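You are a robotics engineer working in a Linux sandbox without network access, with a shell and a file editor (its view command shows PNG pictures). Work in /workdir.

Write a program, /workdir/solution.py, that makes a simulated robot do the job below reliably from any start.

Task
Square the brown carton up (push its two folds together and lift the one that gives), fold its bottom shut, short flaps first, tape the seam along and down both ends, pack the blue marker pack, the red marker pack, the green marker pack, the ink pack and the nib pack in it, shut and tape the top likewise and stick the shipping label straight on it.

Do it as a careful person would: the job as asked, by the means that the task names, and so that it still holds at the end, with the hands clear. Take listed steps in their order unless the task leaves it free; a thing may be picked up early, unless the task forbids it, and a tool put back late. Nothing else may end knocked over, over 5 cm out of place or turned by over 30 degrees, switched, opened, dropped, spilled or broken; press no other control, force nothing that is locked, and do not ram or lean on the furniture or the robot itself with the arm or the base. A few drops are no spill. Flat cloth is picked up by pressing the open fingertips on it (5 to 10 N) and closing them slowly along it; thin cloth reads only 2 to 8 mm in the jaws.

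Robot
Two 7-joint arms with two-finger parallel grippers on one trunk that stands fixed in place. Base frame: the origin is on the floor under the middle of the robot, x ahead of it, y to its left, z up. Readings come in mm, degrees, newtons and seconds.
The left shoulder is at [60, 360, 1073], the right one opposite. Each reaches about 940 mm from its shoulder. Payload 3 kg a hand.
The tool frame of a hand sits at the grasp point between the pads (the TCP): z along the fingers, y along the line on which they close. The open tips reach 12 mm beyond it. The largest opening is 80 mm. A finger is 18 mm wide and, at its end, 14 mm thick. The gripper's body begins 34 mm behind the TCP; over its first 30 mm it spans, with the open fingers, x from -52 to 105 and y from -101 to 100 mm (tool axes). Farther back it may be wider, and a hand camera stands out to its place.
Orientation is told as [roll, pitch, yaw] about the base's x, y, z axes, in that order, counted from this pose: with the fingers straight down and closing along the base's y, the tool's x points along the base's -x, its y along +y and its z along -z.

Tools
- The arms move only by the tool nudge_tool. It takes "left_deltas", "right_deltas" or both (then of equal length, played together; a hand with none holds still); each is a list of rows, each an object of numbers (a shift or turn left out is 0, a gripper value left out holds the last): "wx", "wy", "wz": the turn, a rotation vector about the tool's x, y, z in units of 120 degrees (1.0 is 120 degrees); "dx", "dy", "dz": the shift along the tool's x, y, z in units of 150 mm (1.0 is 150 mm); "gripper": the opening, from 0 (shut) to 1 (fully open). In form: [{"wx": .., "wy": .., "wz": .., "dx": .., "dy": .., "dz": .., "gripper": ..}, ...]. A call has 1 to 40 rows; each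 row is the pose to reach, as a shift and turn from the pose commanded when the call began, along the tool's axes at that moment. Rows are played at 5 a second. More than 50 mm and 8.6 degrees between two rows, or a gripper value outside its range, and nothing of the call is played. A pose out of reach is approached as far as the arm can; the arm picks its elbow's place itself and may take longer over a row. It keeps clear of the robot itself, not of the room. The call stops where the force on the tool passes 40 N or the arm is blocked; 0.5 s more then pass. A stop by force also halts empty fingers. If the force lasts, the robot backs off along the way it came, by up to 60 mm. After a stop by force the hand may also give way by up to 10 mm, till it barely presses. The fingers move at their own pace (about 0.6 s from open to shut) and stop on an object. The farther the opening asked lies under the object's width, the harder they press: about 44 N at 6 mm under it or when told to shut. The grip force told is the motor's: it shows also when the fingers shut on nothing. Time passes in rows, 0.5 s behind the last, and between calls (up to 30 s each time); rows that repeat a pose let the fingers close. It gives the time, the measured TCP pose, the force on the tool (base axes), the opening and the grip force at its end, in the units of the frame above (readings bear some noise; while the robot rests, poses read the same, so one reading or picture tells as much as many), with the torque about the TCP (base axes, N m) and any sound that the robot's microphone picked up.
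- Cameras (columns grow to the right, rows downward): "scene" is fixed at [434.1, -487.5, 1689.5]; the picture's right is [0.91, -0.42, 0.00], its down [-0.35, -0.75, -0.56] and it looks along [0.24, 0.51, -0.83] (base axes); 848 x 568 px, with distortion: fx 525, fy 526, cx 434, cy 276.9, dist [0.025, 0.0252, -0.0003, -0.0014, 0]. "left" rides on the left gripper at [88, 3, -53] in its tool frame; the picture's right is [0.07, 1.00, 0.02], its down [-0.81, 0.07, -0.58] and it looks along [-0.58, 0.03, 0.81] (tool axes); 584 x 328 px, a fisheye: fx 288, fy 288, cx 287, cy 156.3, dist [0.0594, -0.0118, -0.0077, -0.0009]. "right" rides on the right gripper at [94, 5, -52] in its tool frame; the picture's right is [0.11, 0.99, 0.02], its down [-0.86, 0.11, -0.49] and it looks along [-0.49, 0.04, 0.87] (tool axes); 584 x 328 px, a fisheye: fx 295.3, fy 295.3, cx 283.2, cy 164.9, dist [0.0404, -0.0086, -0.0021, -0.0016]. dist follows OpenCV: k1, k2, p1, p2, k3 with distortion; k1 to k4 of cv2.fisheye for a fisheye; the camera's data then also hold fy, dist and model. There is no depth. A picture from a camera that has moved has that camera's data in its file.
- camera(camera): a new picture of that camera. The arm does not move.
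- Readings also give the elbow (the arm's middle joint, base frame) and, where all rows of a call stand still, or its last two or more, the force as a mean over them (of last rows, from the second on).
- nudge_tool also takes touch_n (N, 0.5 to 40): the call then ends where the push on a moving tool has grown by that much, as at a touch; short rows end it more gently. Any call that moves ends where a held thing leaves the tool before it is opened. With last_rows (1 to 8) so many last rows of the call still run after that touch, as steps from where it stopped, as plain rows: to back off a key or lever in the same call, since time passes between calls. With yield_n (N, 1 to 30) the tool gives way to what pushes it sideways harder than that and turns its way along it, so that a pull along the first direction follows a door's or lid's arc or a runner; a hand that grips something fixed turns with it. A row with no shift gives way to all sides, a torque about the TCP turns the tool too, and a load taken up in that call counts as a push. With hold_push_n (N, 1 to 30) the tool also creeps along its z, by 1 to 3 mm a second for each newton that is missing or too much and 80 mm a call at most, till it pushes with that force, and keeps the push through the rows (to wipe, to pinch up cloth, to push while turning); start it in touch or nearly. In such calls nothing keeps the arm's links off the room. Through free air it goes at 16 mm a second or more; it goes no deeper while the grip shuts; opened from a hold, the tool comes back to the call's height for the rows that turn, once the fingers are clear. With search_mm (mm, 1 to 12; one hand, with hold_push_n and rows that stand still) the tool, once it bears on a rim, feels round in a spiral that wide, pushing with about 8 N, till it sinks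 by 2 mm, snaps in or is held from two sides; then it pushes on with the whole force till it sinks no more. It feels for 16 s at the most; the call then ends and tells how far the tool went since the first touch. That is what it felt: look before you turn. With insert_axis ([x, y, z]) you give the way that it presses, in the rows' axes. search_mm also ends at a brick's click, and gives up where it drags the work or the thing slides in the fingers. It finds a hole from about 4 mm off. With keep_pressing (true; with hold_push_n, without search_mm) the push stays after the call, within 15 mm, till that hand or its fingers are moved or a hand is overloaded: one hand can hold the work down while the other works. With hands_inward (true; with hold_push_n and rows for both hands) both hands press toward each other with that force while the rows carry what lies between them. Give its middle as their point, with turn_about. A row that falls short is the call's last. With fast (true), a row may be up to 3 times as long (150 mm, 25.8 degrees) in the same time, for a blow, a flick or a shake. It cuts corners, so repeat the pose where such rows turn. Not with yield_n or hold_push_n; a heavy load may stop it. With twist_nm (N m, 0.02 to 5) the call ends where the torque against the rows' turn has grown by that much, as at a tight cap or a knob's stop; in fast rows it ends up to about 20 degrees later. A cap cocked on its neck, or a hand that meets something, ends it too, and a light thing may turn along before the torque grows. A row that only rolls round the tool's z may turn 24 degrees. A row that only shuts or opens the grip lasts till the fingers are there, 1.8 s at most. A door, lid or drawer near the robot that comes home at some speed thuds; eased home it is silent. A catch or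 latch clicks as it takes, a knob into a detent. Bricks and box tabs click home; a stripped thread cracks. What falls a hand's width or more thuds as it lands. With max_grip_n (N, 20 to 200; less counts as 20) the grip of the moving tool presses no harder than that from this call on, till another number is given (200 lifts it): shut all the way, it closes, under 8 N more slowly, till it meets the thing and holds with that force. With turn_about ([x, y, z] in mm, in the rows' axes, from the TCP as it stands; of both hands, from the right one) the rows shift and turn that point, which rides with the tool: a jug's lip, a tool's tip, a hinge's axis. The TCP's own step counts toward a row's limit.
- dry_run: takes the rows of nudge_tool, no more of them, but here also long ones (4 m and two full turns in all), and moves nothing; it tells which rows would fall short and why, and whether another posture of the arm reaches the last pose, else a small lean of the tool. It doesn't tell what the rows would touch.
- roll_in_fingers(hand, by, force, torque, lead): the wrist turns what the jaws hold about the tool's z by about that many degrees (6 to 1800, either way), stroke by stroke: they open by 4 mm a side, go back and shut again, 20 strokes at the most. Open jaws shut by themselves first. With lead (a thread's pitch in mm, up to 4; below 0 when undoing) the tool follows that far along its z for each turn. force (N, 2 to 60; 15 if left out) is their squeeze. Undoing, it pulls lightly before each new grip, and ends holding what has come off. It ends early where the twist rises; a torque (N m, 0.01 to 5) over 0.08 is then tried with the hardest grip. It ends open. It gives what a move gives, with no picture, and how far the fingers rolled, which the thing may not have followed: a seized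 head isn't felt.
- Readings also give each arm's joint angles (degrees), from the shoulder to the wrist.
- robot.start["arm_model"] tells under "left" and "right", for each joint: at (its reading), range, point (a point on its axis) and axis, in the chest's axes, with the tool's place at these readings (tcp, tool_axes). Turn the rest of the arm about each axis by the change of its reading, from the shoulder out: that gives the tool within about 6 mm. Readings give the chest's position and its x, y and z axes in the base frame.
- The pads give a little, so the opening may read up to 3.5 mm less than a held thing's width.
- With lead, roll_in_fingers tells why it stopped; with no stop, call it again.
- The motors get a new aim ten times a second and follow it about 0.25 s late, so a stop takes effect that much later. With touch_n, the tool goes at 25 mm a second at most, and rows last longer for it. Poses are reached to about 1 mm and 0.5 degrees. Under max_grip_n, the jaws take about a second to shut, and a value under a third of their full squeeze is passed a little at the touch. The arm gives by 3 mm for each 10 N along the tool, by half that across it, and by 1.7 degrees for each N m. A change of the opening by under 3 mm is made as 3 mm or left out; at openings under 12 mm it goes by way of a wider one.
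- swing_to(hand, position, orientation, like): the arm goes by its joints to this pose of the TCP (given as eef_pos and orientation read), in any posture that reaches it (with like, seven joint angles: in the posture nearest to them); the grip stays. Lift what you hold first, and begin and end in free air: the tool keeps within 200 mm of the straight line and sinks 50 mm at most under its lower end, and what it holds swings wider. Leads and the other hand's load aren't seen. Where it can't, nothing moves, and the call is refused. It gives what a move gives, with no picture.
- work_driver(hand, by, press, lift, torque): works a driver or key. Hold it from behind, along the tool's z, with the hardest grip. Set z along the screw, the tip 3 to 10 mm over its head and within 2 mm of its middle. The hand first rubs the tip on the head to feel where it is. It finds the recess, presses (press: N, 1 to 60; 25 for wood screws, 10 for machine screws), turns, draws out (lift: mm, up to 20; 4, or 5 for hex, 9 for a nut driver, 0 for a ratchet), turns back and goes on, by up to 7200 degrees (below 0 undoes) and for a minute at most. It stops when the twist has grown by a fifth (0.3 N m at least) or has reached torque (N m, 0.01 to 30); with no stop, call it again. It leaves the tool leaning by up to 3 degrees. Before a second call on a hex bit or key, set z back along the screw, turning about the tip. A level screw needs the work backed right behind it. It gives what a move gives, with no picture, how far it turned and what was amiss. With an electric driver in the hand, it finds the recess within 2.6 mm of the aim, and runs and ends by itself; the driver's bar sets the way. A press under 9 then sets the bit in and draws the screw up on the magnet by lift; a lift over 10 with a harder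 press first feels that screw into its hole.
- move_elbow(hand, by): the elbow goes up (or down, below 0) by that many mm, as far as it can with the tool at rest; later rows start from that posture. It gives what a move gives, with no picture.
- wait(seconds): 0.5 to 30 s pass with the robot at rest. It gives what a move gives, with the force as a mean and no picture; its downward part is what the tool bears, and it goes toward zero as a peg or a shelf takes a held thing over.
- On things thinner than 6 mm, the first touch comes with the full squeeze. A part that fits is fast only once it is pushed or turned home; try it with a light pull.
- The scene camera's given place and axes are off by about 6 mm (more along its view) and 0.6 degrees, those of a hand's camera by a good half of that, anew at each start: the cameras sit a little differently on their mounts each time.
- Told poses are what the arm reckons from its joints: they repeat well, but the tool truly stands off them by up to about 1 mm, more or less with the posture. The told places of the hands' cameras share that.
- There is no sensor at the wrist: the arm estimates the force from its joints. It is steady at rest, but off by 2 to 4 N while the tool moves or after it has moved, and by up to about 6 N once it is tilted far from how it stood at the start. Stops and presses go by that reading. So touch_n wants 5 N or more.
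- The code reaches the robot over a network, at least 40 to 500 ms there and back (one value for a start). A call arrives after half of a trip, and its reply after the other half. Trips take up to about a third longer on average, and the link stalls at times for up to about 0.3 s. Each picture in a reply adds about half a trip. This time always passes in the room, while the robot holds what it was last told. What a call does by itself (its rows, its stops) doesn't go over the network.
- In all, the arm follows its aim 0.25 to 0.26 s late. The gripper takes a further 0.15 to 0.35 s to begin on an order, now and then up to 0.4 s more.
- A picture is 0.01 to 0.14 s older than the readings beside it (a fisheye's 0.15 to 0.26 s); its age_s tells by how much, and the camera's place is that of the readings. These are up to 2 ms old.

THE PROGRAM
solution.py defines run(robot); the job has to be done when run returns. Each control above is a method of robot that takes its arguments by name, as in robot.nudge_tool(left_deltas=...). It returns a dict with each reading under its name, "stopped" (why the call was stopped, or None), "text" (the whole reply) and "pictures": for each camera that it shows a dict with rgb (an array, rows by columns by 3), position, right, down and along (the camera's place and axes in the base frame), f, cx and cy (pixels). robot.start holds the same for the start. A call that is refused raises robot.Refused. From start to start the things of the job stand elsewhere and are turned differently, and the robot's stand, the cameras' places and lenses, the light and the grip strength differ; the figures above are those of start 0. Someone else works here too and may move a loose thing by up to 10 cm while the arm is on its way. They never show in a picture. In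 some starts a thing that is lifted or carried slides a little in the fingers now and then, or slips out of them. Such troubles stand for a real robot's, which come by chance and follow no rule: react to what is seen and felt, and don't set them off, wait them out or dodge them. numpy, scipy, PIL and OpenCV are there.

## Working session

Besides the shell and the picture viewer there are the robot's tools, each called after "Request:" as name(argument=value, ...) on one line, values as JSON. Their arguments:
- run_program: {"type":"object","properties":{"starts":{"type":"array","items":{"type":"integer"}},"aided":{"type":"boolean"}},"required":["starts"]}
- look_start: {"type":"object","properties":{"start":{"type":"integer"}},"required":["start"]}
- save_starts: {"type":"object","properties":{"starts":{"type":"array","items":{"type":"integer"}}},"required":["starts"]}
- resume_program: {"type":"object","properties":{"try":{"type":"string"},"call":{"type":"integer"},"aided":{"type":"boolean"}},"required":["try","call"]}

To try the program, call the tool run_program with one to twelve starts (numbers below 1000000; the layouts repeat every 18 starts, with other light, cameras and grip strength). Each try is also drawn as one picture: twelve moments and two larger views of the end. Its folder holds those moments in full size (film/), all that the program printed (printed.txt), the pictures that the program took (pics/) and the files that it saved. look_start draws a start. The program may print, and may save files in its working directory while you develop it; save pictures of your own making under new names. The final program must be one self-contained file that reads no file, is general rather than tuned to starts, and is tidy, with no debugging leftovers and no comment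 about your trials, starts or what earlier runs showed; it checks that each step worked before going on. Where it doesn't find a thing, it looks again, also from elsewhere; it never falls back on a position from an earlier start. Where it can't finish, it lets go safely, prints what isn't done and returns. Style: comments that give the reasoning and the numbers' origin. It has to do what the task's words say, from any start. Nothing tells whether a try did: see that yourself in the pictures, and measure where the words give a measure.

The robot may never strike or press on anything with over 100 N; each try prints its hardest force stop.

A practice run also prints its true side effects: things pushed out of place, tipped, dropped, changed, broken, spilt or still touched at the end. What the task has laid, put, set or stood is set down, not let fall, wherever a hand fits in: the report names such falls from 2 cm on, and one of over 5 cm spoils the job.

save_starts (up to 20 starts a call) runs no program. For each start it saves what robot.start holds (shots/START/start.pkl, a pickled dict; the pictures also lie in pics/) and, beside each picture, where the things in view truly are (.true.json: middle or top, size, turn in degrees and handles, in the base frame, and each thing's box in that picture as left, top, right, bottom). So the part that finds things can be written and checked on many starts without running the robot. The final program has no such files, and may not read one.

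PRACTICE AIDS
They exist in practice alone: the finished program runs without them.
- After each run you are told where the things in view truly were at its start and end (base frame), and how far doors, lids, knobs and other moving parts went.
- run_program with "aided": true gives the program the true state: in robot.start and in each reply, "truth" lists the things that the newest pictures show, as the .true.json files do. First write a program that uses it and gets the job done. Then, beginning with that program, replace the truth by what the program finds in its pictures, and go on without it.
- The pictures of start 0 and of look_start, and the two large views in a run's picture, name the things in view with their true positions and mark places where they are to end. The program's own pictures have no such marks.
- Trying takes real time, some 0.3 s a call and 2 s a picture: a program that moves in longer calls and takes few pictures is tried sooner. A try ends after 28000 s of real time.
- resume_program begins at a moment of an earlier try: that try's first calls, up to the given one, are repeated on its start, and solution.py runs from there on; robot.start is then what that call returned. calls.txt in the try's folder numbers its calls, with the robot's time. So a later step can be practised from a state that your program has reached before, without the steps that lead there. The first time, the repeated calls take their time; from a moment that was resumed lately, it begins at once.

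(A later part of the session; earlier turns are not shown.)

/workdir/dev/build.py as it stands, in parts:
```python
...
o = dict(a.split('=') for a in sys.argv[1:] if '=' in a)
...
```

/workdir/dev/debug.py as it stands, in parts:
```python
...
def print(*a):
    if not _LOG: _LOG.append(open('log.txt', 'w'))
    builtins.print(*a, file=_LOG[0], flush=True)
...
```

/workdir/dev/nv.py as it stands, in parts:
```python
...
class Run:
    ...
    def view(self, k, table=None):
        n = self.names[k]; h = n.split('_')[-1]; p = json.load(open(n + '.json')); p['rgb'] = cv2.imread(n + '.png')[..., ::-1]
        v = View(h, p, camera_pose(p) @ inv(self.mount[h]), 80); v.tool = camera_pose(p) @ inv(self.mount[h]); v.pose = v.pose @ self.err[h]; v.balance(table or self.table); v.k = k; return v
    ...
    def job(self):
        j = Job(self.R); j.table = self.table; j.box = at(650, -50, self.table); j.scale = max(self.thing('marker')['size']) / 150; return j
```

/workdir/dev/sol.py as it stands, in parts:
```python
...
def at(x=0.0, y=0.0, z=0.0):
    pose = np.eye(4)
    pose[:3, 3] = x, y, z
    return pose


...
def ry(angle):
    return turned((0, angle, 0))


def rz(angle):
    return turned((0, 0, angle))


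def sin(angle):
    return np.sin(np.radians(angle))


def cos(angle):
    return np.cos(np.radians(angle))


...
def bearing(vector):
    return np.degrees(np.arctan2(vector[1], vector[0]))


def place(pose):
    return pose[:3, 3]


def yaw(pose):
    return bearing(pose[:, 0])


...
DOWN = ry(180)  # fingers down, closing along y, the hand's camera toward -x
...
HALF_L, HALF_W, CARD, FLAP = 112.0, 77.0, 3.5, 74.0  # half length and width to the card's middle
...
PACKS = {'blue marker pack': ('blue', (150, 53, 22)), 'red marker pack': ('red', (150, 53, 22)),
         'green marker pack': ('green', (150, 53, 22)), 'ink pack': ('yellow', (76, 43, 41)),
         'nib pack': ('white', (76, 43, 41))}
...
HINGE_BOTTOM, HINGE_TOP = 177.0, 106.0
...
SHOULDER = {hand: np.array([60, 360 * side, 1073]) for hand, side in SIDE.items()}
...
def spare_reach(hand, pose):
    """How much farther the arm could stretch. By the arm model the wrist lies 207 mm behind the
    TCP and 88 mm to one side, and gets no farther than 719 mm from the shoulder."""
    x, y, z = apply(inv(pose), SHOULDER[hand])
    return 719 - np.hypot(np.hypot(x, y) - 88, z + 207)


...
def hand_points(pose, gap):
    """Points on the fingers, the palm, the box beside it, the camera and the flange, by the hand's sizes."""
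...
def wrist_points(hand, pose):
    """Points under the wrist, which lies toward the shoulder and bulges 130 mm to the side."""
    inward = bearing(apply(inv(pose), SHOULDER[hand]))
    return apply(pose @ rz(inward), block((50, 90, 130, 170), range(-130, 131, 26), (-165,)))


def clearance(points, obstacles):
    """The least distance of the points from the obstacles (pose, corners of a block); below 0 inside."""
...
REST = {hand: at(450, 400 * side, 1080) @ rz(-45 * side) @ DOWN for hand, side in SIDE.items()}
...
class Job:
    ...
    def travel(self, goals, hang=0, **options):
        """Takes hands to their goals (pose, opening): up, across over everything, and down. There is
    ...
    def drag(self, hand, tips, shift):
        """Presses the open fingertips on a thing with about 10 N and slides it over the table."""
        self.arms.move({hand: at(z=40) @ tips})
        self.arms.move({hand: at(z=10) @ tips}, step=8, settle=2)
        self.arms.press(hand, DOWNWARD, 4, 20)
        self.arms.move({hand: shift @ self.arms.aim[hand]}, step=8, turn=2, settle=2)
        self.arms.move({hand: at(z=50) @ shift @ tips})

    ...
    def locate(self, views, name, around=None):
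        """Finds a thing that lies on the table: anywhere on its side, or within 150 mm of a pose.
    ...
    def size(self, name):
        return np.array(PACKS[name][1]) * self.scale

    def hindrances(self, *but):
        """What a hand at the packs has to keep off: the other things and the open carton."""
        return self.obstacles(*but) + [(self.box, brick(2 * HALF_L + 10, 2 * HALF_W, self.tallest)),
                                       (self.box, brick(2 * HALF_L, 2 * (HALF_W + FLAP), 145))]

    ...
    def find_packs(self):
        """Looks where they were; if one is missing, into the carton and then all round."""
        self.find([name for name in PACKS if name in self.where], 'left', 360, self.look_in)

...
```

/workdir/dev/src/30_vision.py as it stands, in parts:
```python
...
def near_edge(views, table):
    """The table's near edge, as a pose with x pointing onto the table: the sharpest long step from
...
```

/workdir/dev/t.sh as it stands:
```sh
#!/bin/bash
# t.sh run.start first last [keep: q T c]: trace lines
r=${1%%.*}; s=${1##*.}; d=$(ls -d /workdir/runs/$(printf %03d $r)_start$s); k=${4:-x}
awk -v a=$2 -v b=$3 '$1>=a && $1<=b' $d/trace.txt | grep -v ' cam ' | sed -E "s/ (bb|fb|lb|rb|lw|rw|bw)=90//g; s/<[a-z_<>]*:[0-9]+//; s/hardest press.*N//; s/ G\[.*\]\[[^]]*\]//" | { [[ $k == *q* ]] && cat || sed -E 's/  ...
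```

View /workdir/tmp/m.png

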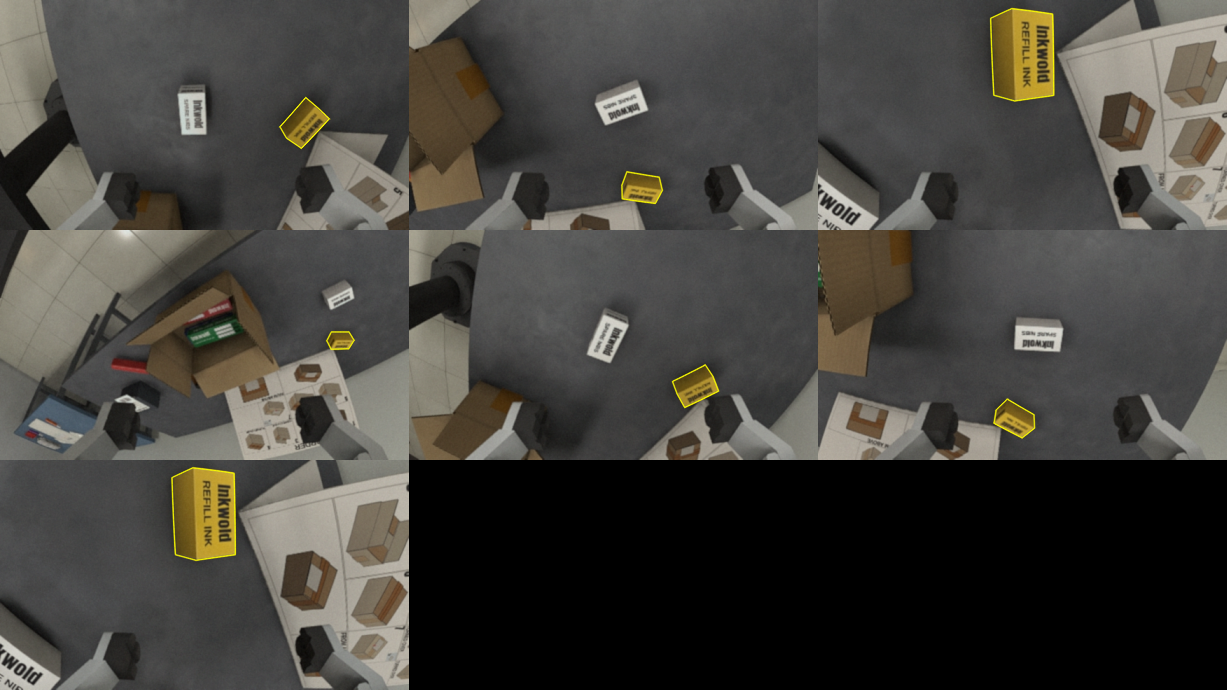

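```bash
cd /workdir/dev; cat > mkpack.py <<'E'
"""mkpack.py RUN.START CALL STEP boxx boxy boxyaw [name:x:y:yaw ...]: state for resuming a final-build try in packing"""
from nv import *
r=Run(sys.argv[1]); n,step=map(int,sys.argv[2:4]); x,y,h=map(float,sys.argv[4:7]); j=r.job(); j.table=r.table+.5
sv=[r.view(k,740) for k in sorted(r.names)[1:11]]; j.edge=near_edge(sv,j.table); j.where={k:j.locate(sv,k) for k in ('label','tape gun',*list(PACKS)[step-10:])}; j.gun_home=j.where['tape gun']
for a in sys.argv[7:]:
    k,*p=a.split(':'); j.where[next(q for q in PACKS if q.startswith(k))]=at(float(p[0]),float(p[1]),j.table)@rz(float(p[2]))
j.box=at(x,y,j.table)@rz(h); j.hinge=HINGE_TOP; j.tallest=HINGE_TOP+FLAP; j.longs=(-53,-53); j.shorts=(0,0); j.eyes.error=r.err
strip=lambda o:{k:v for k,v in o.__dict__.items() if k not in ('robot','arms','eyes','steps')}
j.arms.aim=dict(REST); a=strip(j.arms); a['reply']={k:v for k,v in a['reply'].items() if k not in ('pictures','truth')}
pickle.dump((n,dict(job=strip(j),arms=a,eyes=strip(j.eyes))),open(f'{r.d}/state{step}.pkl','wb'))
E
python3 mkpack.py 130.265 589 13 644 31 -90 ink:964:316:-126 nib:776:347:-90
cat > x.py <<'E'

def extra(job):
    SPY.step = 'x'; arms = job.arms; arms.reply = SPY.start
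    def tell(t): x = SPY.truth['ink pack']; print(t, x['centre'], x['yaw'], x.get('tilt'), x['foot_top_z'])
    name = 'ink pack'; pack = job.where[name]; L, W, H = job.size(name)
    outward = bearing(place(pack) - SHOULDER['left']); a = outward - yaw(pack)
    near = 0.5 / max(abs(cos(a)) / L, abs(sin(a)) / W); gap = (H - 6) / sin(30) - 14
    tips = at(*place(pack)) @ rz(outward) @ at(gap * cos(30) - 8 - near, 0, H) @ ry(-30) @ rz(-90) @ DOWN @ at(0, -gap / 2, -12)
    k = 0
    while spare_reach('left', tips) < 5: tips = rz(outward) @ at(-1) @ rz(-outward) @ tips; k += 1
    print('inset', gap * cos(30) - 8 - k, 'clear', clearance(hand_points(tips, gap), job.hindrances(name)), hand_points(tips, gap)[:, 2].min() - job.table, wrist_points('left', tips)[:, 2].min() - job.table)
    job.travel({'left': (at(z=60) @ tips, gap)})
    job.drag('left', tips, rz(outward) @ at(-45) @ rz(-outward))
    job.find_packs(); tell('after')
E
python3 build.py from=130.265:13 last=13 x=x.py
```

```text
resume 130_start265 call 589
```

Request:
resume_program(try="130_start265", call=589, aided=true)

```text
start 265: the program ran to its end; ended at 1231 s after 19 calls; force stops 0; side effects: marker pack was let fall 2 cm into its place; picture: runs/132_start265/film.png
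truly, at the start (base frame, mm): brown carton middle [665.0, 104.0, 733.0], turned -71.0 degrees; marker pack middle [777.0, 362.0, 742.0], turned 91.0 degrees; brown carton inside top [623.0, 90.0, 810.0], turned -71.0 degrees; marker pack middle [700.0, 340.0, 742.0], turned -83.0 degrees; marker pack middle [622.0, 376.0, 742.0], turned 94.0 degrees; ink pack middle [941.0, 374.0, 750.0], turned -127.0 degrees; nib pack middle [845.0, 386.0, 750.0], turned -80.0 degrees; shipping label middle [762.0, -413.0, 807.0], turned -93.0 degrees; brown carton back bottom flap middle [629.0, -66.0, 742.0], turned to 0.0 degrees (shut 90.0, open 0.0); red tape gun middle [732.0, -240.0, 761.0], turned 41.0 degrees; brown carton back wall middle [713.0, -38.0, 742.0], turned to 178.0 degrees (shut 90.0, open 0.0); brown carton back top flap middle [797.0, -9.0, 742.0], turned to 0.0 degrees (shut 90.0, open 0.0); brown carton front bottom flap middle [581.0, 76.0, 733.0], turned to 0.0 degrees (shut 90.0, open 0.0); brown carton left bottom flap middle [573.0, 110.0, 740.0], turned to 0.0 degrees (shut 90.0, open 0.0); brown carton left wall middle [653.0, 138.0, 740.0], turned to 2.0 degrees (shut 90.0, open 0.0); brown carton front top flap middle [749.0, 133.0, 733.0], turned to 0.0 degrees (shut 90.0, open 0.0)
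truly, at the end (base frame, mm): brown carton middle [567.0, 31.0, 784.0], turned 90.0 degrees; marker pack middle [612.0, 40.0, 749.0], turned -104.0 degrees; marker pack middle [677.0, 30.0, 769.0], turned 78.0 degrees; ink pack middle [920.0, 318.0, 750.0], turned -126.0 degrees; nib pack middle [752.0, 351.0, 750.0], turned -99.0 degrees; shipping label middle [762.0, -413.0, 807.0], turned -93.0 degrees; brown carton right top flap middle [645.0, 143.0, 869.0], turned to 0.3 degrees (shut 90.0, open 0.0); brown carton right wall middle [645.0, 143.0, 784.0], turned to 89.8 degrees (shut 90.0, open 0.0); brown carton back top flap middle [752.0, 30.0, 857.0], turned to -54.4 degrees (shut 90.0, open 0.0); brown carton back wall middle [721.0, 31.0, 784.0], turned to 90.2 degrees (shut 90.0, open 0.0); brown carton front top flap middle [537.0, 31.0, 858.0], turned to -52.0 degrees (shut 90.0, open 0.0); brown carton left top flap middle [644.0, -81.0, 869.0], turned to -0.2 degrees (shut 90.0, open 0.0); brown carton front bottom flap middle [606.0, 31.0, 733.0], turned to 90.1 degrees (shut 90.0, open 0.0)
truly, parts that move: brown carton back bottom flap turns from 90 (shut) to 0 (open) degrees: 0 at the start, -2.2 to 90.3 on the way, 90.1 at the end; brown carton back wall turns from 90 (shut) to 0 (open) degrees: 178 at the start, 45 to 178 on the way, 90.2 at the end; brown carton back top flap turns from 90 (shut) to 0 (open) degrees: 0 at the start, -105.2 to 1.8 on the way, -54.4 at the end; brown carton front bottom flap turns from 90 (shut) to 0 (open) degrees: 0 at the start, -1.7 to 90.3 on the way, 90.1 at the end; brown carton left bottom flap turns from 90 (shut) to 0 (open) degrees: 0 at the start, 0 to 108.9 on the way, 89.8 at the end; brown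 carton left wall turns from 90 (shut) to 0 (open) degrees: 2 at the start, 2 to 135 on the way, 89.8 at the end; brown carton front top flap turns from 90 (shut) to 0 (open) degrees: 0 at the start, -101.3 to 1.5 on the way, -52 at the end; brown carton left top flap turns from 90 (shut) to 0 (open) degrees: 0 at the start, -5.8 to 0.3 on the way, -0.2 at the end
```

```bash
cd /workdir; cut -c1-170 runs/132_start265/log.txt; dev/t.sh 132.265 590 600 q; cat dev/mcp.py; cat dev/n6.py
```

```text
== end call=589 t=0 real=0 lab[444,118,74,87,0,74,74] c=[567,31,784],90,90 ft=-52
inset 18.34286874236716 clear 30.60190581461145 6.0 93.50982980317895
  ink pack: [920,317,54] m0.97 find err [0.4,-0.5,0.5,-0.3]
  nib pack: [752,352,81] m0.92 find err [0.0,0.8,0.5,-0.1]
after [920.0, 318.0, 750.0] -126.0 0 [732.0, 769.0]
590 travel:877 L[932,318,277] swing e[-0.0,0.1,-0.2] F[-2,-2,0] t3.6 q[-3,54,10,56,-11,41,-85]
591 travel:882 L[932,318,96] e[0.2,0.1,1.4] F[-3,0,0] g49.5 q[-2,71,8,52,-12,27,-84]
592 drag:899 L[932,318,76] e[0.2,-0.5,0.4] F[-2,-2,0] g49.5 q[-1,74,8,50,-12,27,-84]
593 drag:900 L[932,318,46] e[-0.0,0.5,0.4] F[-1,-2,0] g49.5 q[-1,79,8,44,-12,27,-85]
594 drag:901 L[932,318,42] e[-0.1,0.7,0.5] F[-2,-1,1] g49.5 q[-1,80,8,43,-12,27,-85]
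595 drag:901 L[932,318,39] e[-0.0,-0.5,0.2] F[0,-1,1] g49.5 q[-1,81,8,42,-12,27,-85]
596 drag:901 L[932,318,35] e[-0.2,-0.2,0.1] F[-1,-2,2] g49.5 q[-1,81,8,42,-12,28,-85]
597 drag:901 L[932,318,31] e[0.6,0.1,3.0] F[-2,-2,5] g50.0 q[-1,82,8,41,-12,27,-85]
598 drag:901 L[932,318,30] e[0.7,0.1,3.8] F[-4,-1,6] g49.6 q[-1,82,8,40,-12,27,-85]
599 drag:902 L[887,320,30] e[1.0,-0.4,3.5] F[0,-1,5] g50.3 q[-2,67,6,69,-14,14,-81]
600 drag:903 L[887,320,86] e[0.1,-0.1,-0.9] F[-2,-2,-2] g49.5 q[-3,60,7,74,-14,16,-81]
"""Monte-Carlo of the pack planner with moved / dropped packs"""
import os; os.environ['OMP_NUM_THREADS'] = os.environ['OPENBLAS_NUM_THREADS'] = '1'
from off import *
import multiprocessing as mp
def jobs(i):
    out = {}
    for d in sorted(glob.glob('/workdir/runs/*_start*')):
        if int(d.split('/')[-1][:3]) >= 78 and os.path.exists(f'{d}/state{i}.pkl'): out[int(d.split('start')[-1]) % 18] = f'{d}/state{i}.pkl'
    return out
def load(f):
    j = Job.__new__(Job); j.__dict__.update(pickle.load(open(f, 'rb'))[1]['job']); return j
class A:
    def move(s, *a, **k): pass
    def grip(s, *a, **k): pass
    def gap(s, h): return 0
def trial(a):
    L, f, seed = a; j = load(f); rng = np.random.default_rng(seed + 1000 * L); j.arms = A(); log = []
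    j.find_packs = lambda: None; j.travel = lambda *a, **k: None
    def pick(name, shifting=False):
        r, g, _ = j.best_grip(name, shifting); log.append((name[0] if shifting else name[0].upper(), round(float(r), 1))); return g
    j.pick = pick; victim = list(PACKS)[seed % 5] if seed else None; t = time.process_time(); note = ''
    for name in PACKS:
        if name == victim:
            for _ in range(999):
                ang = rng.uniform(0, 360); P = slid(j.where[name], *rng.uniform(20, 100) * np.array([cos(ang), sin(ang)]), rng.normal(0, 25) * (seed // 5 % 2))
                pts = apply(P, surface(brick(*j.size(name))))
                if clearance(pts, j.obstacles(name) + [(j.box, brick(230, 160, 100))]) > 3 and j.on_table(pts) > 0 and norm((place(P) - SHOULDER['left'])[:2]) < 900: break
            j.where[name] = P; note = f'{name[0]}->{np.r_[place(P)[:2], yaw(P)].round()}'
        j.stow(name); del j.where[name]
    return L, seed, log, note, time.process_time() - t
if __name__ == '__main__':
    J = jobs(10); print(sorted(J))
    with mp.Pool() as p: R = p.map(trial, [(L, f, s) for L, f in sorted(J.items()) for s in range(int(sys.argv[1]))], 1)
    bad = [r for r in R if min(x for _, x in r[2]) < 2.5]
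    print(len(R), 'trials; tight', len(bad), 'under 1:', sum(min(x for _, x in r[2]) < 1 for r in R), 'mean picks', np.mean([len(r[2]) for r in R]).round(2), 'undisturbed', [len(r[2]) for r in R if r[1] == 0], 'cpu', np.mean([r[4] for r in R]).round(1))
    for r in sorted(bad, key=lambda r: min(x for _, x in r[2]))[:14]: print(r[0], r[1], r[3], ' '.join(f'{a}{b}' for a, b in r[2]))
import os; os.environ['OMP_NUM_THREADS']='1'
from nv import *
import sol as N, final_run118 as O
from multiprocessing import Pool
cv2.setNumThreads(1)
def rival(views, parts, floor, xs, ys, yaws, p):
    cell=3; half=int(norm(np.vstack(parts)[:, :2], axis=1).max()/cell)+8
    xs,ys=(np.arange(lo-half*cell,hi+half*cell,cell) for lo,hi in (xs,ys))
    plan=from_above(views,'white',sheet(xs,ys,floor+np.vstack(parts)[:,2].mean())); M=None
    for a in yaws:
        i=filled((2*half+1,)*2,[apply(rz(a),q)[:,:2]/cell+half for q in parts]); ar=cv2.dilate(i,None,iterations=7)-cv2.dilate(i,None,iterations=2)
        m=cv2.filter2D(plan,-1,i/i.sum()-ar/ar.sum())[half:-half,half:-half]; M=m if M is None else np.maximum(M,m)
    X,Y=np.meshgrid(xs[half:-half],ys[half:-half]); M[np.hypot(X-p[0],Y-p[1])<60]=-9
    k=M.argmax(); return round(float(M.max()),2),int(X.flat[k]),int(Y.flat[k])
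def one(run):
    r=Run(run); j=r.job(); j.table=r.table=r.table+1.5; res=[]
    def cmp(tag,vs,name,around=None):
        colour,parts,floor,ys,yaws=j.looks(name)
        w=lambda h:((430,1130),ys) if around is None else [(c-h,c+h) for c in around[:2]]
        o=O.search(vs,colour,parts,floor,*w(270),yaws); n=N.search(vs,colour,parts,floor,*w(150),yaws)
        rv=rival(vs,parts,floor,*w(150),yaws,n[1:3]) if colour=='white' else None
        res.append((run,tag,vs[0].k,name,o,n,rv)); return np.array(n[1:3])
    ks=sorted(r.names); sv=[r.view(k,740) for k in ks[1:11]]
    j.box=at(*cmp('survey',sv,'flat carton'),j.table)
    where={n:cmp('survey',sv,n) for n in (*PACKS,'tape gun','label')}
    hand=lambda k:r.names[k].split('_')[-1]
    P={k:camera_pose(json.load(open(r.names[k]+'.json')))@inv(r.mount[hand(k)]) for k in ks[11:]}
    ins=[k for k in P if hand(k)=='left' and min(norm(turn_of(inv(rz(-75+s)@ry(22)@DOWN)@P[k])) for s in (0,15,-15,25))<1.5]
    if ins: j.box=at(*apply(P[ins[0]]@r.mount['left'],(0,0,400)))
    left=list(PACKS); ks=list(P); last=None
    for a,b in zip(ks,ks[1:]):
        h=hand(a)
        if h==hand(b) and norm(turn_of(inv(rz(70*SIDE[h])@P[a])@P[b]))<2:
            vs=[r.view(a),r.view(b)]
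            if h=='left':
                for n in left: where[n]=cmp('twice',vs,n)
            else:
                n='label' if norm(apply(P[a]@r.mount[h],(0,0,320))[:2]-where['label'])<25 else 'tape gun'; where[n]=cmp('twice',vs,n)
        elif h=='left' and place(P[a])[2]<r.table+168 and a>200 and left:
            g=place(P[a]@at(z=110))[:2]; last=n=min(left,key=lambda n:norm((where[n]-g)*(1,.3))); cmp('confirm',[r.view(a)],n,where[n])
        elif a in ins and left and last==left[0]:
            cmp('in',[r.view(a)],left[0],place(j.box))
            if res[-1][5][0]>1.0: left.pop(0)
    return res
if __name__=='__main__':
    runs=[f"{r}.{d.split('start')[-1]}" for r in (120,117,112,111) for d in sorted(glob.glob(f'/workdir/runs/{r}_*'))]
    R=[]
    with Pool(2) as p:
        for x in p.imap(one,runs): R+=x; pickle.dump(R,open('/workdir/tmp/n6.pkl','wb')); print(x[0][0],len(x),flush=True)
```

```bash
cd /workdir; wc -l dev/src/*; ls runs | tail -30
```

```text
  108 dev/src/10_geometry.py
   66 dev/src/15_models.py
  176 dev/src/20_arms.py
  244 dev/src/30_vision.py
  177 dev/src/40_poses.py
  971 dev/src/50_job.py
 1742 total
122_start243
122_start244
122_start245
122_start246
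122_start247
122_start248
122_start249
122_start250
122_start251
122_start252
122_start253
124_start250
125_start244
126_start250
127_start250
128_start247
129_start250
130_start254
130_start255
130_start256
130_start257
130_start258
130_start259
130_start260
130_start261
130_start262
130_start263
130_start264
130_start265
132_start265
```

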